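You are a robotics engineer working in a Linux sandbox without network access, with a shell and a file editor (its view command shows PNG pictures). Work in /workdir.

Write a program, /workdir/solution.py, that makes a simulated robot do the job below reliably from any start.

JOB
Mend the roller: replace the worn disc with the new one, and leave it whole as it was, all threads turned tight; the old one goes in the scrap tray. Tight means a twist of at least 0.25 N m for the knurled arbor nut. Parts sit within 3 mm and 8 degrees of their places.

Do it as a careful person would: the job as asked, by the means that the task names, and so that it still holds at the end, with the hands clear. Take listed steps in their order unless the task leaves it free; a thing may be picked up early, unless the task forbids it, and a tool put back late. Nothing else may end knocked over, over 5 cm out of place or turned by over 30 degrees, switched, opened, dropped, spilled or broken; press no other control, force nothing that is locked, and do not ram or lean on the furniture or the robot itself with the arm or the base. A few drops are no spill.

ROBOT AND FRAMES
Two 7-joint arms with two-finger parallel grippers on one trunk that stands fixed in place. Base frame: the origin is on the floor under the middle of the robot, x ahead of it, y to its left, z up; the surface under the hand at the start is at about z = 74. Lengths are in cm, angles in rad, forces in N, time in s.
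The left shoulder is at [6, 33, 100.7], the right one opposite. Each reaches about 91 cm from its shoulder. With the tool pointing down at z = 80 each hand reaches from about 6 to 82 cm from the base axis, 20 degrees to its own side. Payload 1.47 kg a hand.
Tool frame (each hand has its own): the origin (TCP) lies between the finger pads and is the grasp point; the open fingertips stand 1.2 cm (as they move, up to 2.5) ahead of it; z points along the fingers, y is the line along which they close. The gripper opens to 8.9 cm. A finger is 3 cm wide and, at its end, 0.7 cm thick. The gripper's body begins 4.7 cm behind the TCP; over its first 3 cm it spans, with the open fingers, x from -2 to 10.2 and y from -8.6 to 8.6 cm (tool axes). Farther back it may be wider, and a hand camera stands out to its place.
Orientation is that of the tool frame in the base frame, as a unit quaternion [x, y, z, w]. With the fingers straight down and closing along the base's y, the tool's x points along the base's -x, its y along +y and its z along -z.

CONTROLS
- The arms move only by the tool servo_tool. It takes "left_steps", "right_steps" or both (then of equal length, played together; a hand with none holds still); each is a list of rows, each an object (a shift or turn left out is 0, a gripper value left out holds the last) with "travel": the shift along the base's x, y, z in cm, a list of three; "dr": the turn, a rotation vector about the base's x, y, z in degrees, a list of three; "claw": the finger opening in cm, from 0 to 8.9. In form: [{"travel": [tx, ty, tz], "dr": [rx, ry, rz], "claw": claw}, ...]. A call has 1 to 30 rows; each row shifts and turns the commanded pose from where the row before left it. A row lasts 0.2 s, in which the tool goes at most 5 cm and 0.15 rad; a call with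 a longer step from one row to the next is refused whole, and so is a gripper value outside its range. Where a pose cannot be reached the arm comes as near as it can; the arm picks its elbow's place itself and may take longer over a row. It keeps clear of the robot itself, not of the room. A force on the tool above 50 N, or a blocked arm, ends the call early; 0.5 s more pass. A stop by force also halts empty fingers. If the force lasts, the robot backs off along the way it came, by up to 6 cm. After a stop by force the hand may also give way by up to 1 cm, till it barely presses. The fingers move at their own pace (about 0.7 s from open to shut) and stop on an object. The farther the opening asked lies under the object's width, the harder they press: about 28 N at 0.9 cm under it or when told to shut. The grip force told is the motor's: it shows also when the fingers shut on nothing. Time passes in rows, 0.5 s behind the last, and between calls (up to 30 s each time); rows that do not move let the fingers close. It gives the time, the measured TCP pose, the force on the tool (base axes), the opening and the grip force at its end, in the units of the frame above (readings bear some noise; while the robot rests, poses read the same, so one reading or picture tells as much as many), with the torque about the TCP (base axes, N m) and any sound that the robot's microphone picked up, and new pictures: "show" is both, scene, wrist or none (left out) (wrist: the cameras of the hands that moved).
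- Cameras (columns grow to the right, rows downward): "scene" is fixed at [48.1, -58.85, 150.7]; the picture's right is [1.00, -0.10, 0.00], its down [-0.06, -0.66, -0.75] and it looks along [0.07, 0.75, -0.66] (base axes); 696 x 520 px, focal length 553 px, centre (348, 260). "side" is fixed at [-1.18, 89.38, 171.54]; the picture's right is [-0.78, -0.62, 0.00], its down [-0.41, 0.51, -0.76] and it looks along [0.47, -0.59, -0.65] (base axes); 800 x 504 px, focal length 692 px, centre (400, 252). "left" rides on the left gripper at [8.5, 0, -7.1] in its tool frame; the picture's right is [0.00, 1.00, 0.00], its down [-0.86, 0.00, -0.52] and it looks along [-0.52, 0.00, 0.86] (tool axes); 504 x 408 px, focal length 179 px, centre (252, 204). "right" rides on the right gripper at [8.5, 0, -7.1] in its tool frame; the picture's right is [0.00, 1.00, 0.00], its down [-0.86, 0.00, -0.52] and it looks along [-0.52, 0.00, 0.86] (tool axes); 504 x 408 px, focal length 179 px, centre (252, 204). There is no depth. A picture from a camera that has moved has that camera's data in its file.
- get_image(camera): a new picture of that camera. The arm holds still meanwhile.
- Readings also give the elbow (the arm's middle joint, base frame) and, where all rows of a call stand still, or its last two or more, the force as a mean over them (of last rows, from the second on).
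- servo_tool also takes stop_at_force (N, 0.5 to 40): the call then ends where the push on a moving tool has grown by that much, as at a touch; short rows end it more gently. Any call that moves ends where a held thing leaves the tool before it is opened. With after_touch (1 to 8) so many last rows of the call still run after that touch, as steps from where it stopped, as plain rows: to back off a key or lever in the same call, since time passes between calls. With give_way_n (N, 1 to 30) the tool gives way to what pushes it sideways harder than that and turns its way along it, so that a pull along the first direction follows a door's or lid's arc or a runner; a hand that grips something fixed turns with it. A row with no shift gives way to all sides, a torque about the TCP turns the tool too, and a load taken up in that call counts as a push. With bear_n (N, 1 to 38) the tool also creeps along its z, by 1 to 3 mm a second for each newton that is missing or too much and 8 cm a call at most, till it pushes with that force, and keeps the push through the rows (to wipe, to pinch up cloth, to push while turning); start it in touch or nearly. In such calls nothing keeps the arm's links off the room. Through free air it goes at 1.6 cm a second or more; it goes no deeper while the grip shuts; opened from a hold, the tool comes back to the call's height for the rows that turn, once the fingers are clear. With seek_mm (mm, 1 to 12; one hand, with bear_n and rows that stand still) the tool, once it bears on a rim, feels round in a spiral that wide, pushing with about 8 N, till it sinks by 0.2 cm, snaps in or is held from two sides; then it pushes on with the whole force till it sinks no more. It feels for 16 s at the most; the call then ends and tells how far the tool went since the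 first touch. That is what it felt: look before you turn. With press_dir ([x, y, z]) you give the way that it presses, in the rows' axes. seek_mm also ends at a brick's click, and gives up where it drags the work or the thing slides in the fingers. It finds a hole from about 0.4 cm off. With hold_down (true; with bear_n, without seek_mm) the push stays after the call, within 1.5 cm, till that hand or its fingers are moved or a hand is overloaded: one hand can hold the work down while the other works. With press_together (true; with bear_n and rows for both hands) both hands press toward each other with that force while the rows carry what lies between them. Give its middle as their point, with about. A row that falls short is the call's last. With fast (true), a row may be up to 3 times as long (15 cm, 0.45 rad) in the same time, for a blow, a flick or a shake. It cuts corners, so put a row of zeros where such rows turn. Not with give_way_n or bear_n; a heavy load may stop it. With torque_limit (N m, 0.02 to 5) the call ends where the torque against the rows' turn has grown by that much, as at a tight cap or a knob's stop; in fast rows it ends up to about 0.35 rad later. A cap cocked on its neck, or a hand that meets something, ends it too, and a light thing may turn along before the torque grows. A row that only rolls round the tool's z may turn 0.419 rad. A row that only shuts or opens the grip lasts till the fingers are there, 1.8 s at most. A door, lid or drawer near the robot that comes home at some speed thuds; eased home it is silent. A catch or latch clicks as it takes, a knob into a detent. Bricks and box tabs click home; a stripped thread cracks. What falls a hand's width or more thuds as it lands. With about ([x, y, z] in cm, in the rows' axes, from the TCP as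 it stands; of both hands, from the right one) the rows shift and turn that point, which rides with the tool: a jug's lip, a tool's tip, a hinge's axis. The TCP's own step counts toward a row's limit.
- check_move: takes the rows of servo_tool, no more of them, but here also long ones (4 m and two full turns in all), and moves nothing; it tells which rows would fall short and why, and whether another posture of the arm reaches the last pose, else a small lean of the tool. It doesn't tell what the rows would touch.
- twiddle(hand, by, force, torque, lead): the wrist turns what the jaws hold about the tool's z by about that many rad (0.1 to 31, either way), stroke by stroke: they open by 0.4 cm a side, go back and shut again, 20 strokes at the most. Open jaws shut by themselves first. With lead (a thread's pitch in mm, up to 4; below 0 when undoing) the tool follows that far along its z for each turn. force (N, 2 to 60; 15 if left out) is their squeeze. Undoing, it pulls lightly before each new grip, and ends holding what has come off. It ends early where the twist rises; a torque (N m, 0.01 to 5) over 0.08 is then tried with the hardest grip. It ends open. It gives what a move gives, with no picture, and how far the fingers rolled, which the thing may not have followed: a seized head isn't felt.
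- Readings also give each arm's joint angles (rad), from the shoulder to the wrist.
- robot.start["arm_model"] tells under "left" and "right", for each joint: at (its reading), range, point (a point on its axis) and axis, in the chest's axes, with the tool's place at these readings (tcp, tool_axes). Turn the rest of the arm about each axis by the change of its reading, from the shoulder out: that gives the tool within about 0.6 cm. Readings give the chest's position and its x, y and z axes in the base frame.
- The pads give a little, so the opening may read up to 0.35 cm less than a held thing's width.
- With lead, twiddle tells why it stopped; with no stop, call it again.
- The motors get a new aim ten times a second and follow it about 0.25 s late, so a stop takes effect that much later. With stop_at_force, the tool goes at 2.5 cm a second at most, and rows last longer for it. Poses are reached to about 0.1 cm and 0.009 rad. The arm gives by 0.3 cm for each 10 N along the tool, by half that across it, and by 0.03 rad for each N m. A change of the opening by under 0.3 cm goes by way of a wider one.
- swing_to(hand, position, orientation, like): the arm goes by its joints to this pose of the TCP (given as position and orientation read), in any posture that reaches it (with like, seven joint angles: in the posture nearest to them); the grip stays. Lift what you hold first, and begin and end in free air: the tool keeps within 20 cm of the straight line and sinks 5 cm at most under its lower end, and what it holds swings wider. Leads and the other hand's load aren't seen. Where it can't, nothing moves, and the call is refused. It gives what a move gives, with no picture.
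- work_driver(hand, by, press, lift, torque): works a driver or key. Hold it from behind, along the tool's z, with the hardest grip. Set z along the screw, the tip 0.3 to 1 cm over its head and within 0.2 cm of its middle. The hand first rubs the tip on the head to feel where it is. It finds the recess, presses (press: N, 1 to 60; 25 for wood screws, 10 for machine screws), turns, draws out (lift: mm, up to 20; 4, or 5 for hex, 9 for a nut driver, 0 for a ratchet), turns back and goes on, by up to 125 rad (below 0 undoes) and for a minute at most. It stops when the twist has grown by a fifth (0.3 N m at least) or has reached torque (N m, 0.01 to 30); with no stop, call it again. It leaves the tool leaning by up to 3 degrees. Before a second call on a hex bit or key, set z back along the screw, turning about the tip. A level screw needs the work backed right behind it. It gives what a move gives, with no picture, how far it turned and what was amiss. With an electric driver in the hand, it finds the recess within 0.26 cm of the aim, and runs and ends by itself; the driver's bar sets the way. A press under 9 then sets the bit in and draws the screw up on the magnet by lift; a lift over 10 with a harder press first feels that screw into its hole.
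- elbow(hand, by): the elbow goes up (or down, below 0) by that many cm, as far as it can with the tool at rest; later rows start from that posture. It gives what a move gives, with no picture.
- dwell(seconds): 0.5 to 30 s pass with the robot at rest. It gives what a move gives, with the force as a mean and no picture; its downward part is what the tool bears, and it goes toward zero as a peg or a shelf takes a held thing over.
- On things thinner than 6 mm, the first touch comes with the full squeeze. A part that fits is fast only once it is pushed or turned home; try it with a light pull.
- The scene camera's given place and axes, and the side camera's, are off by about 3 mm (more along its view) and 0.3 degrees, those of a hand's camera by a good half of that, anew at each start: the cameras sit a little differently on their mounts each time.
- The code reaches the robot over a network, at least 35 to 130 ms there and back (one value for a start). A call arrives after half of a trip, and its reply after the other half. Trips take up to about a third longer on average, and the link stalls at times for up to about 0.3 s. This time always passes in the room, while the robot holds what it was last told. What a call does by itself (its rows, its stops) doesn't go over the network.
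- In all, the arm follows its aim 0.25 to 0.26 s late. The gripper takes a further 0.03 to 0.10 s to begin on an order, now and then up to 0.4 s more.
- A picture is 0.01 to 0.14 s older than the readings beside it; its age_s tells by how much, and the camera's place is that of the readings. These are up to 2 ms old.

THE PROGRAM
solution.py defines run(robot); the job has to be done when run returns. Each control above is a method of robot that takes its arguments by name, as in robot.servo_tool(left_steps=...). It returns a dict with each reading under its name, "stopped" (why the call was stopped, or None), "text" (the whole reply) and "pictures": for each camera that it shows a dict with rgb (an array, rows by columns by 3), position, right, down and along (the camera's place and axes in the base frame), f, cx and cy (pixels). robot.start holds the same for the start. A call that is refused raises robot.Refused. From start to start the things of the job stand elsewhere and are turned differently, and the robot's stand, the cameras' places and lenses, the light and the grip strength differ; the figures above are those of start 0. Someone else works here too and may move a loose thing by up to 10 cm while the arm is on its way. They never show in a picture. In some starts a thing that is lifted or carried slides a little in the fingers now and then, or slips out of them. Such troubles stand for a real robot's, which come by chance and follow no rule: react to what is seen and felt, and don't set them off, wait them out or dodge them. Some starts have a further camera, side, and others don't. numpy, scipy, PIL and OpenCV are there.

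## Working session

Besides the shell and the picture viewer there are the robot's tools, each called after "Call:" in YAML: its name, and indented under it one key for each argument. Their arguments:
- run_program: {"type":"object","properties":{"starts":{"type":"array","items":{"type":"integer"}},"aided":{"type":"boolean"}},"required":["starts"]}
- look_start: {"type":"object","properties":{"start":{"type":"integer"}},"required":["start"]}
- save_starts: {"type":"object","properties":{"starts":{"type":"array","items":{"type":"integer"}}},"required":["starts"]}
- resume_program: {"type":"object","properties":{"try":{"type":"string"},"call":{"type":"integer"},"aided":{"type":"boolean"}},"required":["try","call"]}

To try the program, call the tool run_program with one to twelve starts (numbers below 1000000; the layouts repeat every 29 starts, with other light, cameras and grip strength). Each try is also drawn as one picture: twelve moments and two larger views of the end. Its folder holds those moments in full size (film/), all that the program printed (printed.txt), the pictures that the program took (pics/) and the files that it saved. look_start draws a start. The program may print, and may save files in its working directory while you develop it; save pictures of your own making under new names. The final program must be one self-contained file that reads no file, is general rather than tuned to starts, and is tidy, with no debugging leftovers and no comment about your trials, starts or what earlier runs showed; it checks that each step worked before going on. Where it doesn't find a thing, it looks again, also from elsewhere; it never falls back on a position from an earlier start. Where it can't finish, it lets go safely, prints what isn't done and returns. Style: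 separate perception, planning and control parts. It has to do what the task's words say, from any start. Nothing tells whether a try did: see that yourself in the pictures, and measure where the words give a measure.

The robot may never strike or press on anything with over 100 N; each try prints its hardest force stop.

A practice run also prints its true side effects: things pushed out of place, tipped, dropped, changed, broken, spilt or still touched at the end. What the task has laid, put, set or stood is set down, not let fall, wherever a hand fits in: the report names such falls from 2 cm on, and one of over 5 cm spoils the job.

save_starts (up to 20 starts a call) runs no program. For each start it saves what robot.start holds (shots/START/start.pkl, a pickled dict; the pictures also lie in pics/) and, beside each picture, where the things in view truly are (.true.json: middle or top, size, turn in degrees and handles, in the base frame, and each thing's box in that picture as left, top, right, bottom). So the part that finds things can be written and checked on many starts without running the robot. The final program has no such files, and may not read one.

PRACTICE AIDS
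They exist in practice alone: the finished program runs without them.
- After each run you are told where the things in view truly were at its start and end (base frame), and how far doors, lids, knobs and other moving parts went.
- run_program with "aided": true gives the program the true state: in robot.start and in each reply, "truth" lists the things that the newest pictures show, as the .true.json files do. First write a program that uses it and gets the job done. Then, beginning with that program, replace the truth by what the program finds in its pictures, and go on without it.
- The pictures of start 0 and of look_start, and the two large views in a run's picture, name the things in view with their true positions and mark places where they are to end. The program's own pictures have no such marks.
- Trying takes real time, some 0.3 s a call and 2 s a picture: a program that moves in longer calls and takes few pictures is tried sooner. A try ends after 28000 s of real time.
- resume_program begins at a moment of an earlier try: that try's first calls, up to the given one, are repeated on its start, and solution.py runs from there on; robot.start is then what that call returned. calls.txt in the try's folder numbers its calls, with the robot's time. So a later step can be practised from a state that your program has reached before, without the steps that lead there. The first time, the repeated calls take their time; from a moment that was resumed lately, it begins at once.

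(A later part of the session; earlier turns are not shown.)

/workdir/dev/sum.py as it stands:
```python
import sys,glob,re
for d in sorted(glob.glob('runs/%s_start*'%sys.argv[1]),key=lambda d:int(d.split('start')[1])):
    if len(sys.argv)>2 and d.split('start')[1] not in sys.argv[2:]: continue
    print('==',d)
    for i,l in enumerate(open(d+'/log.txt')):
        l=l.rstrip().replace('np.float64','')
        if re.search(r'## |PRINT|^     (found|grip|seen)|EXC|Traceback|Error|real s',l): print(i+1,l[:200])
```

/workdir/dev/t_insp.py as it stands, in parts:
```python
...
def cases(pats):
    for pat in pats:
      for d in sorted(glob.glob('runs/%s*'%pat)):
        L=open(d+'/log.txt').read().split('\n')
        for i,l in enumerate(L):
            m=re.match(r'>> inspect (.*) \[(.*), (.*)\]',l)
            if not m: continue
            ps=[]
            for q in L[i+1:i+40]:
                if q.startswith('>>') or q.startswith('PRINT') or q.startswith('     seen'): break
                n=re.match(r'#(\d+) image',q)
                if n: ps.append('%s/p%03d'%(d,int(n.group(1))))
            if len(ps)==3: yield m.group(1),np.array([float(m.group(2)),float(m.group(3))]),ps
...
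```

```bash
cd /workdir && python3 dev/sum.py 023 2 3 4 5 9 14 16 17 | cut -c1-230
```

```text
== runs/023_start2
78    ## DROP nut far 3.5 z 98 moving
79 PRINT Trying again: the nut was dropped on purpose.
129      seen [([58.15, 9.24, 75.94], 89, (-9.0)), ([57.41, 7.12, 76.23], 101, (-9.0)), ([58.43, 7.52, 75.71], 84, (-9.0))]  TRUE [1.2, 43.2, 1.0] tilt 180
147      seen [([61.87, 2.4, 76.51], 99, (-9.0)), ([59.38, 2.17, 76.56], 97, (-9.0)), ([64.38, 0.17, 75.63], 33, (-9.0))]  TRUE [1.2, 43.2, 1.0] tilt 180
165      seen [([60.25, 3.05, 75.68], 82, (-0.42)), ([60.61, 3.55, 78.85], 94, (-1.31)), ([60.15, 3.39, 69.92], 84, (-1.35))]  TRUE [1.2, 43.2, 1.0] tilt 180
189      seen [([67.87, 15.91, 74.86], 97, (-1.03)), ([67.86, 15.94, 75.09], 97, (-1.05)), ([68.55, 16.32, 71.54], 84, (-1.1))]  TRUE [1.2, 43.2, 1.0] tilt 180
216      seen []  TRUE [1.2, 43.2, 1.0] tilt 180
238      seen [([52.97, -6.19, 75.38], 100, (-1.32)), ([53.35, -5.98, 75.35], 94, (-9.0)), ([54.46, -5.23, 76.83], 114, (-9.0))]  TRUE [1.2, 43.2, 1.0] tilt 180
256      seen [([57.88, 3.39, 77.07], 85, (-1.02)), ([57.41, 2.72, 75.23], 93, (-1.09)), ([58.09, 3.42, 76.81], 95, (-1.17))]  TRUE [1.2, 43.2, 1.0] tilt 180
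285      seen [([58.0, 19.97, 75.41], 99, (-0.5)), ([57.87, 19.83, 77.99], 80, (-0.83)), ([58.29, 20.78, 73.8], 100, (-1.25))]  TRUE [1.2, 43.2, 1.0] tilt 180
303      seen [([58.09, 19.97, 77.87], 81, (-0.96)), ([58.84, 20.03, 77.06], 82, (-1.05)), ([58.21, 20.48, 74.17], 81, (-1.1))]  TRUE [1.2, 43.2, 1.0] tilt 180
316 PRINT Stopped: the nut is nowhere to be seen. Not done: the worn disc is not in the tray; the new disc is not fitted; the roller is not whole and tight.
319 real s 1708
== runs/023_start3
79    ## DROP nut far 2.4 z 98 moving
80 PRINT Trying again: the nut was dropped on purpose.
110      seen [([29.64, -30.49, 75.03], 0, (3.66)), ([29.64, -30.48, 75.02], 0, (3.64)), ([29.64, -30.48, 75.02], 0, (3.59))]  TRUE [29.6, -30.5, 75.0] tilt 0
111      found on the bench [29.64, -30.49, 74.96] 0  TRUE [29.6, -30.5, 75.0] tilt 0
130    ## DROP flange far 2.3 z 98 moving
131 PRINT Trying again: the flange was dropped on purpose.
140      found on the arbor [51.47, -27.03, 90.46] 0  TRUE [51.5, -27.0, 90.5] tilt 0
282    ## DROP disc far 5.8 z 99 moving
283 PRINT Trying again: the disc was dropped on purpose.
315      seen [([44.35, -10.14, 75.07], 180, (1.79)), ([44.35, -10.14, 75.07], 180, (1.79)), ([44.35, -10.14, 75.07], 180, (1.77))]  TRUE [44.4, -10.1, 75.1] tilt 180
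316      found askew [44.35, -10.14, 75.06] 180  TRUE [44.4, -10.1, 75.1] tilt 180
330      grip [([0.0, -0.5, 7.11], [0.0, 45.0])]
366      seen [([41.27, -8.28, 75.23], 1, (3.05)), ([41.29, -8.28, 75.23], 1, (3.03)), ([41.26, -8.27, 75.25], 1, (3.0))]  TRUE [41.3, -8.3, 75.1] tilt 0
367      found on the bench [41.27, -8.28, 75.06] 0  TRUE [41.3, -8.3, 75.1] tilt 0
392    ## DROP disc far 18.2 z 88 tilt 41
394 PRINT Trying again: the disc was dropped on purpose.
420      seen [([45.81, -10.65, 75.17], 1, (5.05)), ([45.78, -10.65, 75.19], 2, (3.09)), ([45.78, -10.65, 75.19], 2, (3.06))]  TRUE [45.8, -10.7, 75.1] tilt 0
421      found on the bench [45.81, -10.65, 75.06] 0  TRUE [45.8, -10.7, 75.1] tilt 0
523    ## DROP disc far 10.7 z 96 moving
524 PRINT Trying again: the disc was dropped on purpose.
554      seen [([39.43, -21.93, 75.13], 2, (3.19)), ([39.45, -21.92, 75.13], 2, (3.19)), ([39.45, -21.92, 75.13], 2, (3.18))]  TRUE [39.4, -21.9, 75.1] tilt 0
555      found on the bench [39.43, -21.93, 75.06] 0  TRUE [39.4, -21.9, 75.1] tilt 0
687 PRINT The roller is mended and tight, and the worn disc is in the tray.
688 real s 2123
== runs/023_start4
129    ## DROP disc far 7.1 z 99 moving
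130 PRINT Trying again: the disc was dropped on purpose.
161      seen [([49.74, 40.31, 79.11], 114, (-0.27)), ([48.2, 39.61, 77.62], 122, (-0.28)), ([48.38, 39.33, 79.48], 91, (-0.49))]  TRUE [47.4, 41.9, 75.1] tilt 0
187      seen [([46.0, 19.05, 78.42], 116, (0.47)), ([45.87, 19.0, 79.17], 121, (0.21)), ([46.39, 20.6, 78.13], 119, (-0.35))]  TRUE [46.0, 19.1, 78.4] tilt 114
219      seen [([44.87, 19.76, 78.85], 76, (-0.36)), ([44.72, 19.23, 78.69], 93, (-0.39)), ([44.9, 18.8, 77.47], 146, (-0.49))]  TRUE [46.0, 19.1, 78.4] tilt 114
253      seen [([48.47, 44.48, 79.34], 118, (-0.2)), ([48.37, 44.33, 78.53], 57, (-0.29)), ([46.86, 44.59, 78.81], 92, (-0.37))]  TRUE [47.4, 41.9, 75.1] tilt 0
267      found askew [46.0, 19.05, 78.47] 116  TRUE [46.0, 19.1, 78.4] tilt 114
270 PRINT Trying again: no hand gets at the disc.
300      seen [([45.36, 40.26, 78.14], 115, (-0.2)), ([44.37, 41.23, 78.53], 88, (-0.52)), ([47.46, 39.06, 78.31], 119, (-0.53))]  TRUE [47.4, 41.9, 75.1] tilt 0
326      seen [([46.03, 19.04, 78.5], 116, (0.18)), ([46.03, 19.04, 78.5], 116, (0.12)), ([45.25, 21.29, 78.1], 121, (-0.21))]  TRUE [46.0, 19.1, 78.4] tilt 114
358      seen [([45.43, 17.94, 78.44], 92, (-0.72)), ([45.01, 18.81, 79.22], 92, (-0.75)), ([45.8, 17.41, 78.38], 89, (-0.82))]  TRUE [46.0, 19.1, 78.4] tilt 114
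380      seen [([45.66, 25.69, 79.43], 106, (-9.0)), ([45.89, 26.48, 78.96], 94, (-9.0)), ([46.2, 23.53, 78.9], 68, (-9.0))]  TRUE [46.0, 19.1, 78.4] tilt 114
414      seen [([47.74, 17.68, 78.99], 94, (-0.57)), ([47.83, 17.93, 78.5], 84, (-0.67)), ([47.13, 17.23, 78.85], 60, (-0.71))]  TRUE [46.0, 19.1, 78.4] tilt 114
432      seen [([48.44, 44.32, 78.34], 123, (-0.19)), ([46.83, 44.65, 78.37], 90, (-0.31)), ([47.53, 45.29, 78.48], 90, (-0.44))]  TRUE [47.4, 41.9, 75.1] tilt 0
438      found askew [46.03, 19.04, 78.48] 116  TRUE [46.0, 19.1, 78.4] tilt 114
441 PRINT Trying again: no hand gets at the disc.
471      seen [([48.55, 39.58, 77.91], 122, (-0.15)), ([45.41, 40.25, 78.32], 115, (-0.23)), ([49.3, 39.84, 78.35], 61, (-0.51))]  TRUE [47.4, 41.9, 75.1] tilt 0
497      seen [([46.01, 19.05, 78.44], 116, (-0.11)), ([45.88, 19.1, 78.67], 124, (-0.34)), ([46.05, 19.03, 78.67], 60, (-0.82))]  TRUE [46.0, 19.1, 78.4] tilt 114
519      seen [([45.11, 43.06, 78.22], 113, (0.06)), ([45.03, 41.71, 77.61], 124, (-0.0)), ([45.92, 39.96, 77.93], 118, (-0.1))]  TRUE [47.4, 41.9, 75.1] tilt 0
545      seen [([46.14, 22.6, 79.13], 57, (-1.2)), ([45.79, 23.44, 78.98], 86, (-9.0)), ([46.74, 26.81, 79.79], 88, (-9.0))]  TRUE [46.0, 19.1, 78.4] tilt 114
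579      seen [([48.12, 44.23, 78.99], 116, (0.86)), ([49.59, 43.78, 78.26], 116, (-0.06)), ([49.54, 43.98, 78.48], 110, (-0.11))]  TRUE [47.4, 41.9, 75.1] tilt 0
591      seen [([47.62, 46.29, 79.37], 89, (-0.41)), ([47.13, 46.39, 79.37], 85, (-0.42)), ([47.71, 46.77, 78.42], 119, (-0.46))]  TRUE [47.4, 41.9, 75.1] tilt 0
592      found askew [48.12, 44.23, 78.47] 116  TRUE [47.4, 41.9, 75.1] tilt 0
603 PRINT Trying again: the fingers did not close on the disc.
634      seen [([46.05, 21.05, 78.43], 88, (-0.6)), ([44.96, 21.68, 78.2], 59, (-0.71)), ([45.81, 21.98, 79.28], 99, (-0.77))]  TRUE [46.0, 19.1, 78.4] tilt 114
652      seen [([45.07, 41.72, 77.79], 123, (-0.04)), ([44.87, 42.33, 78.83], 115, (-0.16)), ([45.17, 40.34, 78.1], 119, (-0.2))]  TRUE [47.4, 41.9, 75.1] tilt 0
668      seen [([45.4, 40.3, 77.97], 117, (-0.12)), ([48.41, 39.64, 77.59], 121, (-0.21)), ([49.62, 40.18, 78.6], 118, (-0.43))]  TRUE [47.4, 41.9, 75.1] tilt 0
689      seen [([46.24, 23.93, 78.9], 92, (-0.38)), ([46.16, 25.91, 78.48], 97, (-9.0)), ([46.9, 26.0, 79.41], 93, (-9.0))]  TRUE [46.0, 19.1, 78.4] tilt 114
706      seen [([45.09, 39.74, 78.19], 120, (-0.25)), ([44.82, 39.02, 78.71], 95, (-0.39)), ([45.8, 39.35, 78.7], 92, (-0.45))]  TRUE [47.4, 41.9, 75.1] tilt 0
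737      seen [([48.46, 44.33, 78.06], 117, (0.39)), ([48.73, 44.16, 78.62], 62, (-0.38)), ([45.06, 42.73, 78.36], 122, (-0.53))]  TRUE [47.4, 41.9, 75.1] tilt 0
749      seen [([48.65, 44.57, 78.53], 58, (-0.13)), ([48.47, 44.6, 78.4], 120, (-0.43)), ([48.3, 44.43, 77.97], 119, (-0.48))]  TRUE [47.4, 41.9, 75.1] tilt 0
766      seen [([49.37, 39.31, 78.32], 87, (0.6)), ([49.45, 39.26, 78.55], 90, (0.44)), ([49.84, 39.21, 78.56], 94, (0.14))]  TRUE [47.4, 41.9, 75.1] tilt 0
786      found askew [49.37, 39.31, 78.97] 87  TRUE [47.4, 41.9, 75.1] tilt 0
795 PRINT Trying again: the fingers did not close on the disc.
819      seen [([45.43, 40.39, 78.42], 117, (-0.25)), ([49.48, 40.12, 78.41], 116, (-0.51)), ([48.45, 39.27, 78.76], 91, (-0.55))]  TRUE [47.4, 41.9, 75.1] tilt 0
836      seen [([45.09, 41.81, 77.58], 122, (0.08)), ([44.98, 42.49, 78.38], 118, (-0.23)), ([45.8, 40.19, 77.9], 119, (-0.28))]  TRUE [47.4, 41.9, 75.1] tilt 0
862      seen [([52.61, 16.53, 79.21], 96, (-9.0)), ([48.8, 16.54, 79.22], 92, (-9.0)), ([48.68, 17.92, 78.35], 92, (-9.0))]  TRUE [46.0, 19.1, 78.4] tilt 114
884      seen [([46.07, 19.14, 78.4], 115, (-0.24)), ([48.33, 18.21, 79.49], 92, (-0.58)), ([47.17, 19.79, 78.82], 116, (-1.03))]  TRUE [46.0, 19.1, 78.4] tilt 114
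904      seen [([43.61, 19.2, 78.67], 86, (-0.66)), ([44.74, 16.85, 78.71], 86, (-0.72)), ([44.49, 18.65, 79.27], 90, (-1.03))]  TRUE [46.0, 19.1, 78.4] tilt 114
926      seen [([49.06, 30.23, 79.32], 79, (-9.0)), ([49.35, 30.2, 78.97], 102, (-9.0)), ([48.23, 34.89, 79.36], 89, (-9.0))]  TRUE [47.4, 41.9, 75.1] tilt 0
948      seen [([44.96, 42.45, 78.62], 115, (-0.21)), ([48.13, 44.23, 78.1], 118, (-0.27)), ([49.36, 44.11, 78.25], 111, (-0.52))]  TRUE [47.4, 41.9, 75.1] tilt 0
960      seen [([49.94, 43.01, 78.92], 93, (-0.39)), ([48.19, 44.38, 78.42], 120, (-0.47)), ([50.38, 45.44, 78.3], 125, (-0.57))]  TRUE [47.4, 41.9, 75.1] tilt 0
978      seen [([49.6, 38.17, 78.29], 117, (-0.48)), ([52.36, 39.74, 79.68], 87, (-0.53)), ([49.69, 38.31, 75.54], 154, (-0.54))]  TRUE [47.4, 41.9, 75.1] tilt 0
990      seen [([58.08, 42.12, 79.45], 95, (-9.0)), ([55.03, 41.26, 78.34], 101, (-9.0)), ([56.29, 39.72, 79.49], 86, (-9.0))]  TRUE [47.4, 41.9, 75.1] tilt 0
1007      seen [([46.28, 26.81, 79.37], 86, (-9.0)), ([48.78, 28.87, 79.36], 78, (-9.0)), ([45.9, 26.21, 79.23], 105, (-9.0))]  TRUE [51.5, 23.0, 79.3] tilt 0
1031      seen [([45.99, 16.98, 79.42], 88, (-0.24)), ([47.61, 17.14, 80.04], 96, (-0.47)), ([47.48, 17.94, 77.96], 113, (-0.98))]  TRUE [46.0, 19.1, 78.4] tilt 114
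1044      found askew [45.09, 41.81, 78.22] 122  TRUE [47.4, 41.9, 75.1] tilt 0
1054 PRINT Trying again: the fingers did not close on the disc.
1083      seen [([44.92, 21.99, 77.66], 120, (-0.47)), ([48.01, 18.64, 78.36], 83, (-0.48)), ([46.09, 19.36, 77.97], 111, (-0.51))]  TRUE [46.0, 19.1, 78.4] tilt 114
1101      seen [([45.1, 41.69, 77.8], 123, (-0.35)), ([44.52, 43.12, 78.61], 90, (-0.38)), ([44.92, 42.05, 78.05], 119, (-0.43))]  TRUE [47.4, 41.9, 75.1] tilt 0
1117      seen [([48.36, 39.63, 78.23], 122, (-0.41)), ([47.35, 39.24, 77.78], 119, (-0.54)), ([45.55, 40.32, 78.72], 116, (-0.63))]  TRUE [47.4, 41.9, 75.1] tilt 0
1135      seen [([48.3, 39.45, 77.91], 123, (-0.45)), ([49.97, 40.19, 78.95], 119, (-0.48)), ([51.86, 40.66, 76.4], 145, (-0.63))]  TRUE [47.4, 41.9, 75.1] tilt 0
1152      seen [([44.8, 22.01, 78.64], 114, (-0.42)), ([44.98, 21.84, 78.28], 60, (-0.75)), ([44.8, 26.14, 78.48], 90, (-9.0))]  TRUE [46.0, 19.1, 78.4] tilt 114
1170      seen [([51.2, 17.23, 79.73], 115, (-9.0)), ([54.33, 19.72, 80.85], 91, (-9.0)), ([54.11, 18.97, 80.13], 91, (-9.0))]  TRUE [51.5, 23.0, 79.3] tilt 0
1202      seen [([49.22, 31.81, 78.05], 111, (-9.0)), ([49.17, 30.08, 79.32], 81, (-9.0)), ([48.72, 32.34, 78.86], 63, (-9.0))]  TRUE [51.5, 23.0, 79.3] tilt 0
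1224      seen [([48.31, 44.2, 79.21], 117, (0.08)), ([49.43, 44.05, 78.75], 112, (-0.38)), ([47.83, 44.78, 78.87], 88, (-0.71))]  TRUE [47.4, 41.9, 75.1] tilt 0
1236      seen [([48.86, 44.35, 78.59], 115, (0.8)), ([48.63, 44.49, 78.11], 122, (-0.36)), ([51.56, 43.96, 76.54], 145, (-0.48))]  TRUE [47.4, 41.9, 75.1] tilt 0
1237      found askew [48.86, 44.35, 78.5] 115  TRUE [47.4, 41.9, 75.1] tilt 0
1246 PRINT Trying again: the fingers did not close on the disc.
1270      seen [([49.28, 39.94, 77.8], 118, (0.88)), ([49.6, 40.31, 77.74], 122, (0.8)), ([50.4, 41.29, 78.02], 116, (0.02))]  TRUE [47.4, 41.9, 75.1] tilt 0
1287      seen [([45.45, 21.07, 78.69], 122, (-0.2)), ([45.09, 21.21, 77.9], 118, (-0.29)), ([45.7, 21.18, 79.16], 63, (-0.64))]  TRUE [46.0, 19.1, 78.4] tilt 114
1305      seen [([45.71, 44.37, 78.63], 90, (-0.47)), ([48.43, 44.28, 78.66], 60, (-0.57)), ([48.25, 44.27, 78.44], 119, (-0.71))]  TRUE [47.4, 41.9, 75.1] tilt 0
1317      seen [([45.1, 42.16, 77.73], 123, (-0.23)), ([44.94, 42.6, 78.98], 117, (-0.54)), ([44.27, 43.04, 78.34], 92, (-0.57))]  TRUE [47.4, 41.9, 75.1] tilt 0
1331      seen [([47.04, 39.07, 77.63], 125, (-0.51)), ([48.66, 39.24, 78.56], 91, (-0.56)), ([49.72, 39.98, 77.97], 122, (-0.65))]  TRUE [47.4, 41.9, 75.1] tilt 0
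1337      found askew [49.28, 39.94, 78.36] 118  TRUE [47.4, 41.9, 75.1] tilt 0
1345 PRINT Trying again: the fingers did not close on the disc.
1370      seen [([46.18, 39.17, 79.62], 88, (-0.54)), ([45.51, 40.48, 78.06], 118, (-0.56)), ([48.58, 39.23, 78.75], 90, (-0.9))]  TRUE [47.4, 41.9, 75.1] tilt 0
1387      seen [([45.3, 40.14, 78.16], 116, (-0.36)), ([44.86, 40.29, 78.45], 89, (-0.46)), ([44.41, 42.6, 78.66], 90, (-0.51))]  TRUE [47.4, 41.9, 75.1] tilt 0
1413      seen [([52.68, 16.51, 79.03], 95, (-9.0)), ([52.49, 16.52, 79.1], 95, (-9.0)), ([52.03, 16.5, 78.38], 95, (-9.0))]  TRUE [46.0, 19.1, 78.4] tilt 114
1431      seen [([51.92, 18.56, 80.67], 96, (-9.0)), ([51.42, 16.94, 79.53], 115, (-9.0)), ([54.71, 19.76, 80.79], 88, (-9.0))]  TRUE [51.5, 23.0, 79.3] tilt 0
1453      seen [([44.84, 22.24, 79.2], 111, (-0.37)), ([47.66, 17.8, 78.52], 94, (-0.4)), ([46.01, 19.25, 78.35], 113, (-0.43))]  TRUE [46.0, 19.1, 78.4] tilt 114
1475      seen [([46.16, 19.17, 78.58], 114, (-0.09)), ([46.31, 19.39, 78.54], 118, (-0.48)), ([44.88, 18.39, 78.88], 93, (-0.95))]  TRUE [46.0, 19.1, 78.4] tilt 114
1502      seen [([45.54, 44.53, 78.31], 93, (-0.51)), ([46.85, 44.71, 78.81], 92, (-0.7)), ([45.2, 44.16, 79.36], 112, (-0.72))]  TRUE [47.4, 41.9, 75.1] tilt 0
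1518      seen [([55.37, 41.5, 79.04], 85, (-9.0)), ([57.87, 41.49, 79.23], 91, (-9.0)), ([55.4, 41.5, 79.09], 85, (-9.0))]  TRUE [47.4, 41.9, 75.1] tilt 0
1535      seen [([46.49, 27.31, 80.12], 95, (-9.0)), ([49.68, 28.8, 78.83], 80, (-9.0)), ([46.09, 26.7, 78.29], 91, (-9.0))]  TRUE [51.5, 23.0, 79.3] tilt 0
1555 PRINT Stopped: the disc is nowhere to be seen. Not done: the worn disc is not in the tray; the new disc is not fitted; the roller is not whole and tight.
1558 real s 6061
== runs/023_start5
92    ## DROP nut far 8.1 z 97 moving
93 PRINT Trying again: the nut was dropped on purpose.
123      seen [([54.83, 21.86, 74.56], 1, (2.85)), ([54.83, 21.85, 74.56], 1, (2.79)), ([54.83, 21.85, 74.55], 1, (2.74))]  TRUE [54.8, 21.9, 75.0] tilt 0
124      found askew [54.83, 21.86, 74.96] 0  TRUE [54.8, 21.9, 75.0] tilt 0
135      grip [([0.12, 0.0, 2.45], [-22.0, 0.0])]
276 PRINT Trying again: the disc is not where it was.
302      seen [([38.62, 22.15, 74.78], 1, (2.86)), ([38.63, 22.15, 74.78], 1, (2.84)), ([38.63, 22.15, 74.78], 1, (2.84))]  TRUE [38.7, 22.1, 75.1] tilt 0
303      found on the bench [38.62, 22.15, 75.06] 0  TRUE [38.7, 22.1, 75.1] tilt 0
326    ## DROP disc far 5.2 z 99 moving
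327 PRINT Trying again: the disc was dropped on purpose.
357      seen [([53.76, 13.25, 78.39], 89, (-0.1)), ([54.58, 13.54, 78.72], 87, (-0.14)), ([56.31, 13.86, 79.28], 89, (-0.22))]  TRUE [54.2, 14.4, 78.9] tilt 72
379      seen [([48.13, 0.46, 77.91], 120, (-0.21)), ([50.99, -1.95, 79.18], 110, (-0.22)), ([49.51, -1.5, 78.66], 117, (-0.27))]  TRUE [50.1, 1.0, 75.1] tilt 0
396      seen [([56.35, 13.07, 80.15], 86, (-0.12)), ([54.88, 12.08, 79.57], 88, (-0.19)), ([54.7, 12.37, 79.03], 91, (-0.21))]  TRUE [54.2, 14.4, 78.9] tilt 72
409      seen [([49.71, 5.31, 78.71], 83, (-0.18)), ([46.94, 2.81, 78.28], 88, (-0.33)), ([46.87, 2.84, 75.67], 91, (-0.62))]  TRUE [50.1, 1.0, 75.1] tilt 0
430      seen [([52.63, 2.37, 78.37], 127, (-0.21)), ([52.68, 2.31, 78.97], 66, (-0.29)), ([53.75, 1.94, 79.6], 91, (-0.31))]  TRUE [50.1, 1.0, 75.1] tilt 0
452      seen [([54.03, 15.58, 79.05], 90, (-0.08)), ([53.9, 16.27, 78.89], 91, (-0.13)), ([55.36, 15.92, 80.53], 90, (-0.15))]  TRUE [54.2, 14.4, 78.9] tilt 72
474      seen [([54.57, 0.51, 78.91], 95, (-0.12)), ([54.84, 0.99, 80.88], 91, (-0.33)), ([54.14, 1.58, 77.59], 128, (-0.47))]  TRUE [50.1, 1.0, 75.1] tilt 0
506      seen [([54.94, 18.65, 81.12], 94, (-0.28)), ([54.63, 18.56, 79.19], 87, (-0.41)), ([55.32, 19.04, 78.78], 84, (-0.49))]  TRUE [54.2, 14.4, 78.9] tilt 72
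535      seen [([49.52, -1.33, 77.65], 124, (-0.23)), ([51.42, -3.03, 78.87], 86, (-0.49)), ([51.27, -3.08, 78.31], 93, (-0.55))]  TRUE [50.1, 1.0, 75.1] tilt 0
548 PRINT Stopped: the disc is nowhere to be seen. Not done: the new disc is not fitted; the roller is not whole and tight.
551 real s 2150
== runs/023_start9
89    ## DROP nut far 2.3 z 98 moving
90 PRINT Trying again: the nut was dropped on purpose.
120      seen [([14.73, -17.47, 74.98], 1, (2.03)), ([14.72, -17.47, 74.98], 1, (2.0)), ([14.73, -17.47, 74.98], 1, (1.99))]  TRUE [14.7, -17.5, 75.0] tilt 0
121      found askew [14.73, -17.47, 74.96] 0  TRUE [14.7, -17.5, 75.0] tilt 0
134      grip [([0.06, 0.0, 1.96], [-11.0, 0.0])]
142    ## DROP nut far 27.9 z 93 tilt 42
144 PRINT Trying again: the nut was dropped on purpose.
173      seen [([18.67, -10.22, 75.85], 118, (-0.89)), ([18.97, -10.81, 75.6], 117, (-0.98)), ([18.45, -11.38, 76.17], 87, (-1.0))]  TRUE [12.3, -16.0, 75.0] tilt 0
200      seen [([18.77, -12.45, 75.55], 53, (-0.77)), ([18.38, -12.77, 75.45], 59, (-0.96)), ([19.89, -9.96, 76.1], 40, (-1.15))]  TRUE [12.3, -16.0, 75.0] tilt 0
218      seen [([18.82, -13.66, 76.2], 58, (-0.74)), ([18.87, -12.91, 76.35], 58, (-0.75)), ([18.87, -17.1, 76.37], 58, (-0.83))]  TRUE [12.3, -16.0, 75.0] tilt 0
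236      seen [([16.9, -17.5, 76.25], 48, (-0.66)), ([19.21, -16.68, 76.01], 52, (-0.7)), ([18.26, -17.68, 75.78], 52, (-0.87))]  TRUE [12.3, -16.0, 75.0] tilt 0
258      seen [([18.71, -17.9, 75.64], 54, (-0.77)), ([20.94, -20.04, 75.91], 61, (-1.04)), ([18.61, -18.42, 75.67], 126, (-1.08))]  TRUE [12.3, -16.0, 75.0] tilt 0
281      seen []  TRUE [12.3, -16.0, 75.0] tilt 0
299      seen [([20.66, -31.71, 75.54], 56, (-0.7)), ([20.79, -30.34, 75.93], 53, (-0.75)), ([20.51, -30.46, 75.98], 64, (-1.17))]  TRUE [12.3, -16.0, 75.0] tilt 0
317      seen [([20.82, -27.3, 75.94], 53, (-0.88)), ([20.15, -25.74, 76.08], 55, (-1.0)), ([19.53, -28.12, 75.82], 81, (-1.0))]  TRUE [12.3, -16.0, 75.0] tilt 0
335      seen [([20.8, -22.35, 75.89], 53, (-0.78)), ([20.77, -22.79, 76.04], 113, (-1.21)), ([20.75, -24.99, 76.76], 96, (-1.41))]  TRUE [12.3, -16.0, 75.0] tilt 0
359      seen []  TRUE [12.3, -16.0, 75.0] tilt 0
381      seen [([39.7, -29.66, 75.36], 60, (-0.96)), ([36.88, -29.33, 75.98], 77, (-0.97)), ([38.17, -29.43, 75.97], 103, (-1.21))]  TRUE [12.3, -16.0, 75.0] tilt 0
399      seen [([36.83, -29.32, 77.34], 115, (-1.7)), ([37.27, -29.3, 77.46], 115, (-1.76)), ([36.04, -30.67, 76.27], 59, (-9.0))]  TRUE [12.3, -16.0, 75.0] tilt 0
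435 PRINT Stopped: the nut is nowhere to be seen. Not done: the worn disc is not in the tray; the new disc is not fitted; the roller is not whole and tight.
438 real s 2272
== runs/023_start14
80    ## DROP nut far 2.3 z 98 moving
81 PRINT Trying again: the nut was dropped on purpose.
111      seen [([44.03, -36.07, 75.97], 88, (0.45)), ([44.03, -36.07, 75.98], 88, (0.45)), ([43.57, -36.39, 76.16], 91, (0.29))]  TRUE [44.0, -36.1, 75.9] tilt 90
129      seen [([54.75, -34.59, 75.23], 97, (-1.18)), ([54.58, -34.47, 73.42], 84, (-1.21)), ([54.37, -39.14, 75.52], 91, (-1.24))]  TRUE [44.0, -36.1, 75.9] tilt 90
152      seen [([50.52, -19.95, 73.49], 84, (-0.96)), ([49.96, -19.9, 71.51], 84, (-1.04)), ([50.68, -20.23, 72.11], 91, (-1.06))]  TRUE [44.0, -36.1, 75.9] tilt 90
184      seen [([49.44, -7.42, 76.31], 66, (-0.99)), ([52.97, -7.51, 75.54], 88, (-1.07)), ([51.07, -7.7, 75.72], 57, (-1.07))]  TRUE [44.0, -36.1, 75.9] tilt 90
204      seen [([58.22, -22.46, 75.69], 105, (-0.46)), ([57.64, -23.69, 70.79], 91, (-0.98)), ([57.77, -22.52, 71.63], 88, (-1.01))]  TRUE [44.0, -36.1, 75.9] tilt 90
226      seen [([46.18, -25.62, 75.44], 91, (-0.59)), ([46.92, -30.65, 75.88], 86, (-9.0)), ([46.93, -30.5, 75.46], 85, (-9.0))]  TRUE [44.0, -36.1, 75.9] tilt 90
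258      seen [([57.73, -23.36, 77.06], 86, (-0.41)), ([57.74, -24.97, 78.82], 88, (-0.96)), ([57.77, -22.72, 74.68], 86, (-0.98))]  TRUE [44.0, -36.1, 75.9] tilt 90
280      seen []  TRUE [44.0, -36.1, 75.9] tilt 90
302      seen [([58.45, -31.42, 76.49], 76, (-0.39)), ([58.72, -31.83, 76.51], 65, (-0.61)), ([57.99, -31.4, 74.43], 89, (-0.96))]  TRUE [44.0, -36.1, 75.9] tilt 90
309      found askew [44.03, -36.07, 75.98] 88  TRUE [44.0, -36.1, 75.9] tilt 90
319      grip [([-0.87, 0.0, 2.38], [-29.0, 0.0])]
357      seen [([33.88, -32.39, 75.0], 0, (3.88)), ([33.88, -32.39, 75.0], 0, (3.84)), ([33.88, -32.39, 75.0], 0, (3.84))]  TRUE [33.9, -32.4, 75.0] tilt 0
358      found on the bench [33.88, -32.39, 74.95] 0  TRUE [33.9, -32.4, 75.0] tilt 0
377    ## DROP flange far 2.5 z 98 moving
378 PRINT Trying again: the flange was dropped on purpose.
387      found on the arbor [51.48, -26.97, 90.45] 0  TRUE [51.5, -27.0, 90.5] tilt 0
524    ## DROP disc far 5.4 z 99 moving
525 PRINT Trying again: the disc was dropped on purpose.
557      seen [([48.26, -4.3, 75.06], 1, (3.21)), ([48.26, -4.3, 75.08], 1, (3.1)), ([48.26, -4.3, 75.07], 1, (3.1))]  TRUE [48.3, -4.3, 75.1] tilt 0
558      found on the bench [48.26, -4.3, 75.05] 0  TRUE [48.3, -4.3, 75.1] tilt 0
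582    ## DROP disc far 19.6 z 88 tilt 41
584 PRINT Trying again: the disc was dropped on purpose.
609      seen [([48.33, -4.93, 75.55], 7, (2.97)), ([48.33, -4.94, 75.58], 7, (2.94)), ([48.33, -4.94, 75.6], 7, (2.93))]  TRUE [48.3, -4.9, 75.6] tilt 6
610      found askew [48.33, -4.93, 75.65] 7  TRUE [48.3, -4.9, 75.6] tilt 6
618      grip [([0.0, 0.0, 2.75], [0.0, 0.0])]
731    ## DROP disc far 10.3 z 97 moving
732 PRINT Trying again: the disc was dropped on purpose.
761      seen [([45.57, -15.87, 75.65], 9, (3.25)), ([45.57, -15.87, 75.66], 9, (3.25)), ([45.57, -15.87, 75.66], 9, (3.23))]  TRUE [45.6, -15.8, 75.7] tilt 7
762      found askew [45.57, -15.87, 75.84] 9  TRUE [45.6, -15.8, 75.7] tilt 7
772      grip [([-1.1, 0.0, 2.75], [0.0, 0.0])]
911 PRINT The roller is mended and tight, and the worn disc is in the tray.
912 real s 3090
== runs/023_start16
261    ## DROP disc far 5.2 z 99 moving
262 PRINT Trying again: the disc was dropped on purpose.
287      seen [([55.93, -4.96, 78.39], 116, (-0.21)), ([58.92, -6.37, 78.08], 125, (-0.27)), ([56.13, -4.77, 78.73], 67, (-0.54))]  TRUE [56.6, -7.6, 75.1] tilt 0
313      seen [([67.1, 15.12, 78.97], 69, (0.21)), ([67.73, 14.76, 79.42], 96, (-0.19)), ([68.21, 14.3, 78.26], 90, (-0.31))]  TRUE [67.1, 15.1, 78.9] tilt 73
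335      seen [([58.05, -4.63, 79.32], 90, (-0.16)), ([56.99, -3.97, 77.35], 95, (-0.59)), ([58.36, -4.13, 80.27], 101, (-0.87))]  TRUE [56.6, -7.6, 75.1] tilt 0
349      seen [([58.41, -5.31, 79.09], 91, (-0.2)), ([59.94, -6.39, 78.63], 98, (-0.45)), ([58.69, -5.99, 78.84], 94, (-0.47))]  TRUE [56.6, -7.6, 75.1] tilt 0
362      seen [([57.1, -3.63, 78.48], 98, (-0.3)), ([54.97, -3.58, 78.57], 90, (-0.39)), ([55.89, -4.32, 78.46], 86, (-0.67))]  TRUE [56.6, -7.6, 75.1] tilt 0
383      seen [([68.2, 14.62, 79.6], 95, (-0.18)), ([69.77, 14.45, 80.57], 87, (-0.22)), ([69.24, 12.67, 78.75], 116, (-0.24))]  TRUE [67.1, 15.1, 78.9] tilt 73
405      seen [([67.16, 15.12, 78.71], 71, (0.27)), ([66.98, 14.36, 79.12], 93, (-0.18)), ([66.09, 16.1, 78.48], 86, (-0.23))]  TRUE [67.1, 15.1, 78.9] tilt 73
418      seen [([54.14, -5.76, 78.36], 92, (-0.23)), ([55.38, -3.83, 78.3], 87, (-0.23)), ([55.94, -3.26, 79.43], 87, (-0.27))]  TRUE [56.6, -7.6, 75.1] tilt 0
447      seen [([69.2, 13.65, 80.33], 111, (-0.13)), ([68.7, 14.76, 78.62], 93, (-0.14)), ([68.34, 13.96, 78.64], 113, (-0.19))]  TRUE [67.1, 15.1, 78.9] tilt 73
465      seen [([66.39, 13.22, 80.98], 86, (-0.32)), ([65.39, 13.58, 78.58], 96, (-0.35)), ([62.53, 12.65, 80.17], 88, (-0.68))]  TRUE [67.1, 15.1, 78.9] tilt 73
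488      found askew [67.16, 15.12, 79.03] 71  TRUE [67.1, 15.1, 78.9] tilt 73
498      grip [([-1.67, 0.0, 2.72], [45.0, 0.0])]
573    ## DROP spacer far 13.8 z 91 tilt 57
575 PRINT Trying again: the spacer was dropped on purpose.
606      seen [([59.2, -0.96, 74.52], 1, (3.13)), ([59.2, -0.96, 74.52], 1, (3.1)), ([59.2, -0.96, 74.52], 1, (3.09))]  TRUE [59.2, -1.0, 74.5] tilt 0
607      found askew [59.2, -0.96, 74.45] 0  TRUE [59.2, -1.0, 74.5] tilt 0
617      grip [([1.25, 0.0, 2.3], [-22.0, 0.0])]
729    ## DROP flange far 2.6 z 98 moving
730 PRINT Trying again: the flange was dropped on purpose.
760      seen [([55.59, 19.39, 74.54], 0, (3.86)), ([55.59, 19.4, 74.54], 0, (3.84)), ([55.59, 19.39, 74.56], 0, (3.83))]  TRUE [55.6, 19.4, 74.5] tilt 0
761      found on the bench [55.59, 19.39, 74.45] 0  TRUE [55.6, 19.4, 74.5] tilt 0
854 PRINT The roller is mended and tight, and the worn disc is in the tray.
855 real s 2805
== runs/023_start17
130    ## DROP disc far 6.6 z 99 moving
131 PRINT Trying again: the disc was dropped on purpose.
157      seen [([37.38, 8.73, 75.04], 1, (3.55)), ([37.38, 8.73, 75.04], 1, (3.55)), ([37.38, 8.73, 75.03], 1, (3.54))]  TRUE [37.4, 8.7, 75.1] tilt 0
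158      found on the bench [37.38, 8.73, 75.05] 0  TRUE [37.4, 8.7, 75.1] tilt 0
208    ## DROP worn disc far 20.0 z 91 tilt 50
210 PRINT Trying again: the worn disc was dropped on purpose.
237      seen [([62.02, 2.74, 75.7], 1, (4.56)), ([62.02, 2.74, 75.7], 1, (4.56)), ([62.02, 2.74, 75.7], 1, (4.54))]  TRUE [62.0, 2.7, 75.5] tilt 0
238      found on the bench [62.02, 2.74, 75.45] 0  TRUE [62.0, 2.7, 75.5] tilt 0
262 PRINT Trying again: the worn disc slipped out of the fingers.
287      seen [([62.08, 2.74, 75.69], 1, (4.4)), ([62.08, 2.74, 75.69], 1, (4.39)), ([62.08, 2.74, 75.69], 1, (4.38))]  TRUE [62.1, 2.7, 75.5] tilt 0
288      found on the bench [62.08, 2.74, 75.45] 0  TRUE [62.1, 2.7, 75.5] tilt 0
356    ## DROP disc far 9.3 z 97 moving
357 PRINT Trying again: the disc was dropped on purpose.
386      seen [([59.8, 31.6, 75.86], 11, (3.12)), ([59.8, 31.6, 75.87], 11, (3.07)), ([59.8, 31.6, 75.87], 11, (3.06))]  TRUE [59.8, 31.7, 75.8] tilt 8
387      found askew [59.8, 31.6, 75.96] 11  TRUE [59.8, 31.7, 75.8] tilt 8
395      grip [([0.0, 0.0, 2.75], [0.0, 0.0])]
428    ## DROP disc far 4.6 z 99 moving
429 PRINT Trying again: the disc was dropped on purpose.
461      seen [([54.78, 47.73, 75.01], 2, (3.45)), ([54.78, 47.72, 74.96], 2, (3.44)), ([54.78, 47.72, 74.98], 2, (3.44))]  TRUE [54.8, 47.7, 75.1] tilt 0
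462      found on the bench [54.78, 47.73, 75.05] 0  TRUE [54.8, 47.7, 75.1] tilt 0
525    ## DROP spacer far 11.1 z 91 moving
526 PRINT Trying again: the spacer was dropped on purpose.
557      seen [([40.68, 30.16, 74.52], 1, (5.14)), ([40.69, 30.16, 74.52], 1, (5.14)), ([40.68, 30.16, 74.52], 1, (5.13))]  TRUE [40.7, 30.2, 74.5] tilt 0
558      found on the bench [40.68, 30.16, 74.45] 0  TRUE [40.7, 30.2, 74.5] tilt 0
733 PRINT The roller is mended and tight, and the worn disc is in the tray.
734 real s 2185
```

```bash
cd /workdir && for d in runs/0*; do [ -f $d/log.txt ] || continue; if grep -q "## DROP" $d/log.txt; then continue; fi; n=$(grep -c "slipped out" $d/log.txt); echo -n "$(basename $d):$n "; done; echo; for d in runs/0*; do [ -f $d/log.txt ] || continue; grep -H -n -B2 "slipped out" $d/log.txt | grep -E "left the tool|gap" | grep -v "claw" | sed -E 's/runs\///; s/\/log.txt//; s/STOP stopped in row ([0-9]+).*/row \1/' | cut -c1-170; done
```

```text
006_start0:0 007_start23:0 008_start0:0 009_start0:0 010_start0:0 013_start0:0 014_start1:0 014_start23:0 014_start3:0 014_start6:0 015_start10:1 015_start11:2 015_start12:1 015_start13:2 015_start14:0 015_start15:0 015_start2:0 015_start4:0 015_start5:0 015_start7:0 015_start8:2 015_start9:0 016_start14:0 016_start2:0 016_start9:0 017_start14:0 017_start2:0 017_start5:0 017_start9:0 018_start0:0 018_start10:0 018_start11:1 018_start13:0 018_start14:0 018_start15:0 018_start2:0 018_start3:0 018_start4:0 018_start5:0 018_start8:1 018_start9:0 019_start11:1 019_start13:2 019_start23:0 019_start8:0 021_start10:0 021_start11:0 021_start12:0 021_start13:0 021_start14:0 021_start16:0 021_start2:0 021_start3:0 021_start7:0 021_start9:0 022_start69:1 022_start70:0 022_start71:4 022_start72:0 022_start73:0 022_start74:2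 022_start75:0 022_start76:0 022_start77:0 022_start78:1 022_start79:0 022_start80:0 
015_start10-134-#93 t384 l 2r [0.0, 0.0, 3.06] g- -> p[56.44, 28.01, 98.96] h-5.5 lean[0.2, 0.1] F[-0.4, -0.4, -0.1] gap3.96 q7 -0.0  
015_start10-135-#94 t388 l 15r [-10.95, 26.97, -0.02] g- -> p[45.37, 55.13, 98.99] h28.8 lean[0.7, 0.4] F[0.3, -0.1, -0.3] gap0.00 q7 0.0  heard: thud
015_start11-109-#74 t341 l 10r [-8.56, -16.42, -0.01] g- -> p[42.96, -3.36, 98.97] h-44.3 lean[-0.4, 0.3] F[-0.2, -0.1, -1.8] gap3.97 q7 0.0  
015_start11-110-#75 t346 l 30r [0.05, -0.15, -14.57] g5.0 -> p[42.83, -3.51, 88.99] h-44.7 lean[-0.1, 0.7] F[0.9, -0.7, -0.4] gap0.00 q7 0.0 row 22
015_start11-158-#106 t412 l 2r [0.01, 0.01, -1.0] g5.0 -> p[35.93, 18.55, 82.97] h-109.7 lean[0.2, 0.5] F[-0.2, -0.4, -0.8] gap3.95 q7 -1.4  
015_start11-159-#107 t414 l 12r [0.07, -0.11, -5.66] g4.0 -> p[36.0, 18.51, 78.51] h-109.7 lean[-0.2, 0.9] F[0.1, 0.0, 0.1] gap0.01 q7 -1.4 row 11
015_start12-299-#220 t614 l 12r [0.0, 0.0, 22.25] g- -> p[56.05, 27.66, 98.9] h17.9 lean[0.0, 0.0] F[0.6, 0.2, -0.4] gap4.01 q7 0.4  
015_start12-300-#221 t617 l 13r [10.36, -19.53, 0.04] g- -> p[65.19, 10.07, 98.89] h-39.4 lean[0.1, -0.4] F[-0.4, -0.2, 0.0] gap0.01 q7 -0.3 row 12
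015_start13-72-#47 t264 l 2r [0.0, 0.0, 2.62] g- -> p[56.48, 8.05, 98.99] h133.6 lean[0.4, -0.0] F[0.3, 0.3, -1.7] gap4.00 q7 2.8  
015_start13-73-#48 t269 l 22r [-11.31, 14.55, -0.03] g- -> p[45.12, 22.54, 99.07] h21.1 lean[3.4, -0.3] F[0.3, 0.0, -0.4] gap2.91 q7 0.7  heard: thud
015_start13-109-#74 t320 l 7r [0.0, 0.0, 2.0] g8.0 -> p[56.5, 7.96, 93.24] h-26.4 lean[0.6, 0.1] F[-3.2, 2.1, 3.5] gap1.50 q7 0.0 row 6
015_start8-346-#250 t655 r 12r [0.0, 0.0, 22.46] g- -> p[43.14, -33.48, 88.93] h-12.9 lean[0.7, 0.3] F[0.0, -0.2, 0.9] gap0.00 q7 0.2 row 8
015_start8-419-#302 t740 r 12r [0.0, 0.0, 22.16] g- -> p[45.47, 0.58, 97.01] h40.2 lean[0.4, -0.2] F[0.5, 0.3, 1.5] gap0.00 q7 0.0 row 12
018_start11-337-#289 t797 l 3r [1.33, 4.47, 0.02] g- -> p[46.26, 2.81, 99.02] h-36.5 lean[-0.2, 0.2] F[-0.5, -1.0, 0.2] gap3.93 q7 0.7  heard: thud
018_start11-338-#290 t798 l 6r [0.0, 0.0, 0.0] g- -> p[46.38, 2.96, 98.99] h-36.5 lean[4.9, -2.8] F[-0.4, 0.3, 0.3] gap0.00 q7 0.7 row 4
018_start8-352-#301 t766 r 11r [0.0, 0.0, 21.4] g- -> p[35.3, -15.03, 98.89] h7.5 lean[-0.4, 0.1] F[-0.2, -1.3, 0.8] gap0.00 q7 1.0 row 11
019_start11-206-#145 t419 l 16r [-5.03, -22.77, 15.88] g- -> p[53.47, 24.73, 94.96] h-0.6 lean[0.1, -0.0] F[0.7, -0.6, 1.0] gap2.59 q7 0.2 row 10
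019_start13-92-#60 t299 l 13r [-4.36, 15.57, -15.05] g- -> p[52.06, 23.12, 84.14] h-12.5 lean[-0.2, 0.0] F[0.4, 0.6, -0.3] gap3.95 q7 0.0 row 13
019_start13-179-#126 t415 l 7r [0.0, 0.0, 2.0] g8.0 -> p[56.52, 8.01, 94.51] h-26.2 lean[0.2, -0.2] F[-0.2, 0.1, 0.3] gap2.60 q7 0.0  
020_start17-233-#158 t524 l 3r [0.0, 0.0, 5.55] g- -> p[61.87, 2.02, 83.81] h90.8 lean[-0.2, -0.2] F[-0.7, 0.2, -0.2] gap2.59 q7 2.0  
020_start17-366-#249 t696 l 7r [-2.66, 6.43, -7.27] g- -> p[58.15, 36.8, 84.84] h11.9 lean[-2.0, -0.6] F[-0.4, 1.3, -1.0] gap2.60 q7 0.1 row 7
022_start69-161-#107 t390 l 12r [-0.15, 0.05, -5.82] g4.0 -> p[37.11, 20.38, 82.42] h-69.5 lean[0.3, -0.4] F[0.1, -0.5, 1.1] gap2.60 q7 -0.9 row 3
022_start71-358-#247 t580 l 4r [0.0, 0.0, 6.55] g- -> p[52.03, 23.52, 83.12] h-11.6 lean[-0.3, -0.3] F[0.4, 0.2, -0.1] gap3.99 q7 0.0  
022_start71-410-#283 t647 l 4r [0.0, 0.0, 6.58] g- -> p[52.03, 23.15, 82.99] h59.7 lean[0.1, -0.1] F[0.6, -0.4, -0.9] gap4.03 q7 1.2  
022_start71-461-#318 t711 l 22r [4.4, -15.37, 15.01] g- -> p[54.37, 15.02, 97.03] h-61.5 lean[0.3, -0.3] F[0.3, 0.2, -0.4] gap3.98 q7 -0.7 row 14
022_start71-510-#354 t788 l 5r [-0.09, 2.35, -0.09] g- -> p[55.06, 22.12, 82.95] h90.3 lean[0.1, -30.9] F[-1.6, 0.2, -0.1] gap3.95 q7 1.0 row 3
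022_start74-108-#66 t319 l 13r [-9.85, -15.44, -14.97] g- -> p[56.63, -7.56, 83.03] h-38.6 lean[0.1, -0.3] F[-0.5, -0.2, -0.1] gap4.01 q7 0.1  heard: thud
022_start74-399-#278 t657 l 13r [9.77, 14.86, 15.03] g- -> p[61.82, 0.9, 96.12] h-29.8 lean[0.7, 0.0] F[1.0, 1.4, -0.1] gap3.98 q7 0.0 row 9
022_start78-348-#247 t635 l 3r [0.0, 0.0, 5.11] g- -> p[55.19, 22.45, 82.8] h-12.2 lean[0.2, -0.1] F[0.0, 0.8, 0.4] gap2.55 q7 0.1  
023_start0-319-#223 t682 l 6r [-1.78, 0.02, 1.76] g10.0 -> p[61.72, 0.04, 84.01] h-90.4 lean[40.6, -0.4] F[0.4, -0.1, 0.1] gap0.01 q7 0.3 row 5
023_start0-444-#315 t938 l 6r [-1.79, 0.02, 1.75] g10.0 -> p[61.83, -0.26, 83.96] h-90.4 lean[40.7, -0.3] F[-0.7, -0.4, -0.2] gap0.01 q7 0.3 row 5
023_start0-571-#409 t1189 l 6r [-1.78, 0.01, 1.76] g10.0 -> p[61.74, -0.59, 83.84] h-90.2 lean[40.5, -0.3] F[-0.7, -0.8, -0.4] gap0.00 q7 0.2 row 5
023_start17-260-#173 t530 l 3r [0.0, 0.0, 5.6] g- -> p[61.96, 2.59, 83.73] h91.6 lean[-0.3, 0.3] F[0.4, -0.5, -0.9] gap2.63 q7 2.0  
023_start7-166-#110 t418 l 2r [0.0, 0.0, 2.13] g- -> p[56.44, 8.07, 98.01] h-26.4 lean[0.3, -0.1] F[-0.4, -0.2, 0.3] gap3.97 q7 0.1  
```

```bash
cd /workdir && sed -n '316,345p' runs/023_start3/log.txt | cut -c1-220; grep -h "" shots/0/*.true.json 2>/dev/null | head -5; ls shots | head; ls shots/0 shots/0/* | head -30
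```

```text
     found askew [44.35, -10.14, 75.06] 180  TRUE [44.4, -10.1, 75.1] tilt 180
>> regrasp disc
#210 check every row is in reach
#211 t600 r 29r [-5.87, -0.91, -4.46] claw 3.2 g- -> p[37.63, -8.64, 82.92] h75.2 lean[39.2, -10.4] F[-0.5, 0.1, 0.0] gap3.25 q7 0.8  
#212 t603 r 13r [0.03, -0.02, -4.85] g6.0 -> p[37.63, -8.58, 78.16] h75.1 lean[39.2, -10.5] F[-0.6, 0.2, 0.1] gap3.25 q7 1.0  
#213 t605 r 8r [0.04, -0.08, -1.09] g6.0 -> p[37.79, -8.64, 77.33] h75.1 lean[39.2, -10.5] F[-0.5, -0.1, 0.0] gap3.25 q7 1.0 STOP stopped in row 8 (right hand): the force on the tool changed by as much as  
#214 t606 r 2r [-0.12, -0.02, 0.1] g6.0 -> p[37.62, -8.65, 77.41] h75.0 lean[39.1, -10.2] F[-0.4, -0.4, 0.0] gap3.25 q7 1.0  
#215 t610 r 16r [2.27, -0.61, 0.02] g6.0 -> p[39.79, -9.31, 77.41] h75.0 lean[39.1, -10.6] F[-0.9, 0.2, 0.1] gap3.25 q7 1.0  
#216 t612 r 8r [0.49, -0.05, 1.02] g6.0 -> p[40.31, -9.44, 78.38] h75.1 lean[39.2, -10.5] F[-0.6, 0.9, -0.2] gap3.25 q7 1.0  
#217 t614 r 10r [0.55, -0.07, 1.25] g6.0 -> p[40.81, -9.44, 79.67] h75.0 lean[39.1, -10.6] F[-0.7, 0.1, 0.1] gap3.25 q7 0.9  
#218 t618 r 13r [0.92, -0.31, 1.66] g6.0 -> p[41.69, -9.82, 81.29] h74.5 lean[39.1, -10.5] F[-0.2, -0.2, -1.2] gap3.25 q7 0.9  
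#219 t621 r 13r [1.0, -0.19, 1.64] g6.0 -> p[42.78, -9.89, 83.02] h75.2 lean[39.4, -10.5] F[-0.9, 0.7, -0.3] gap3.25 q7 0.8  
#220 t622 r 1r [0.0, 0.0, 0.0] claw 0.0 g- -> p[42.77, -9.9, 82.99] h75.1 lean[39.3, -10.6] F[-1.0, 0.7, 0.3] gap1.04 q7 0.8  
#221 t624 r 6r [-1.71, 0.46, 1.76] g10.0 -> p[41.02, -9.4, 84.69] h75.2 lean[39.2, -10.5] F[-0.3, 0.9, -2.1] gap1.04 q7 0.7  
     grip [([0.0, -0.5, 7.11], [0.0, 45.0])]
>> put_down right [42.5, -7.0, 73.96]
#222 check every row is in reach
#223 t625 r 2r [0.0, 0.0, 0.74] g- -> p[41.01, -9.45, 85.49] h75.1 lean[39.2, -10.6] F[0.2, 0.5, -2.4] gap1.04 q7 0.7  
#224 t630 r 22r [3.25, 4.81, -0.04] g- -> p[44.18, -4.53, 85.45] h143.3 lean[-24.1, -32.5] F[0.6, 0.6, -1.9] gap1.04 q7 -1.7  
#225 t631 r 4r [0.08, -0.11, -1.98] g4.0 -> p[44.32, -4.72, 83.44] h143.3 lean[-24.4, -32.3] F[0.5, -1.2, -2.1] gap1.04 q7 -1.7  
#226 t634 r 26r [-0.06, 0.08, -2.57] g4.0 -> p[44.38, -4.65, 82.8] h143.4 lean[-24.4, -32.4] F[-0.7, -0.9, -2.0] gap1.04 q7 -1.7 STOP stopped in row 9 (right hand): the force on the tool changed by as much as  
#227 t635 r 1r [0.0, 0.0, 0.0] claw 3.2 g- -> p[44.38, -4.65, 82.81] h143.4 lean[-24.4, -32.4] F[-0.2, -0.3, 1.6] gap3.17 q7 -1.7  
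#228 t638 r 13r [-0.12, 0.01, -1.94] g6.0 -> p[44.23, -4.72, 80.91] h143.0 lean[-24.4, -32.3] F[-0.5, 1.0, 0.3] gap3.17 q7 -1.7  
#229 t641 r 14r [0.57, 0.8, -1.84] g6.0 -> p[44.76, -3.9, 79.09] h143.0 lean[-24.3, -32.3] F[-0.6, 0.1, -0.1] gap3.17 q7 -1.7  
#230 t643 r 6r [1.4, 1.83, -0.02] g6.0 -> p[46.21, -2.12, 79.05] h143.5 lean[-24.1, -32.5] F[0.1, 0.5, 0.4] gap3.17 q7 -1.7  
#231 t645 r 7r [0.56, 0.84, 0.02] g6.0 -> p[46.7, -1.26, 79.08] h143.5 lean[-24.1, -32.5] F[0.7, -1.0, 0.4] gap3.17 q7 -1.7  
#232 t646 r 4r [0.0, 0.0, 1.5] g10.0 -> p[46.82, -1.21, 80.68] h143.5 lean[-24.1, -32.5] F[0.7, 0.1, -0.2] gap3.17 q7 -1.7  
>> search disc
#233 t648 r 7r [-2.08, -1.62, 18.28] g- -> p[44.63, -2.84, 98.78] h143.5 lean[-24.0, -32.5] F[-0.5, 0.5, -1.0] gap3.17 q7 -1.8  
>> feel_top 86.76 0.55
0
1
10
11
12
13
14
15
16
17
shots/0/start.pkl

shots/0:
pics
start.pkl

shots/0/pics:
000_left.json
000_left.png
000_left.true.json
000_right.json
000_right.png
000_right.true.json
000_scene.json
000_scene.png
000_scene.true.json
000_side.json
000_side.png
000_side.true.json
```

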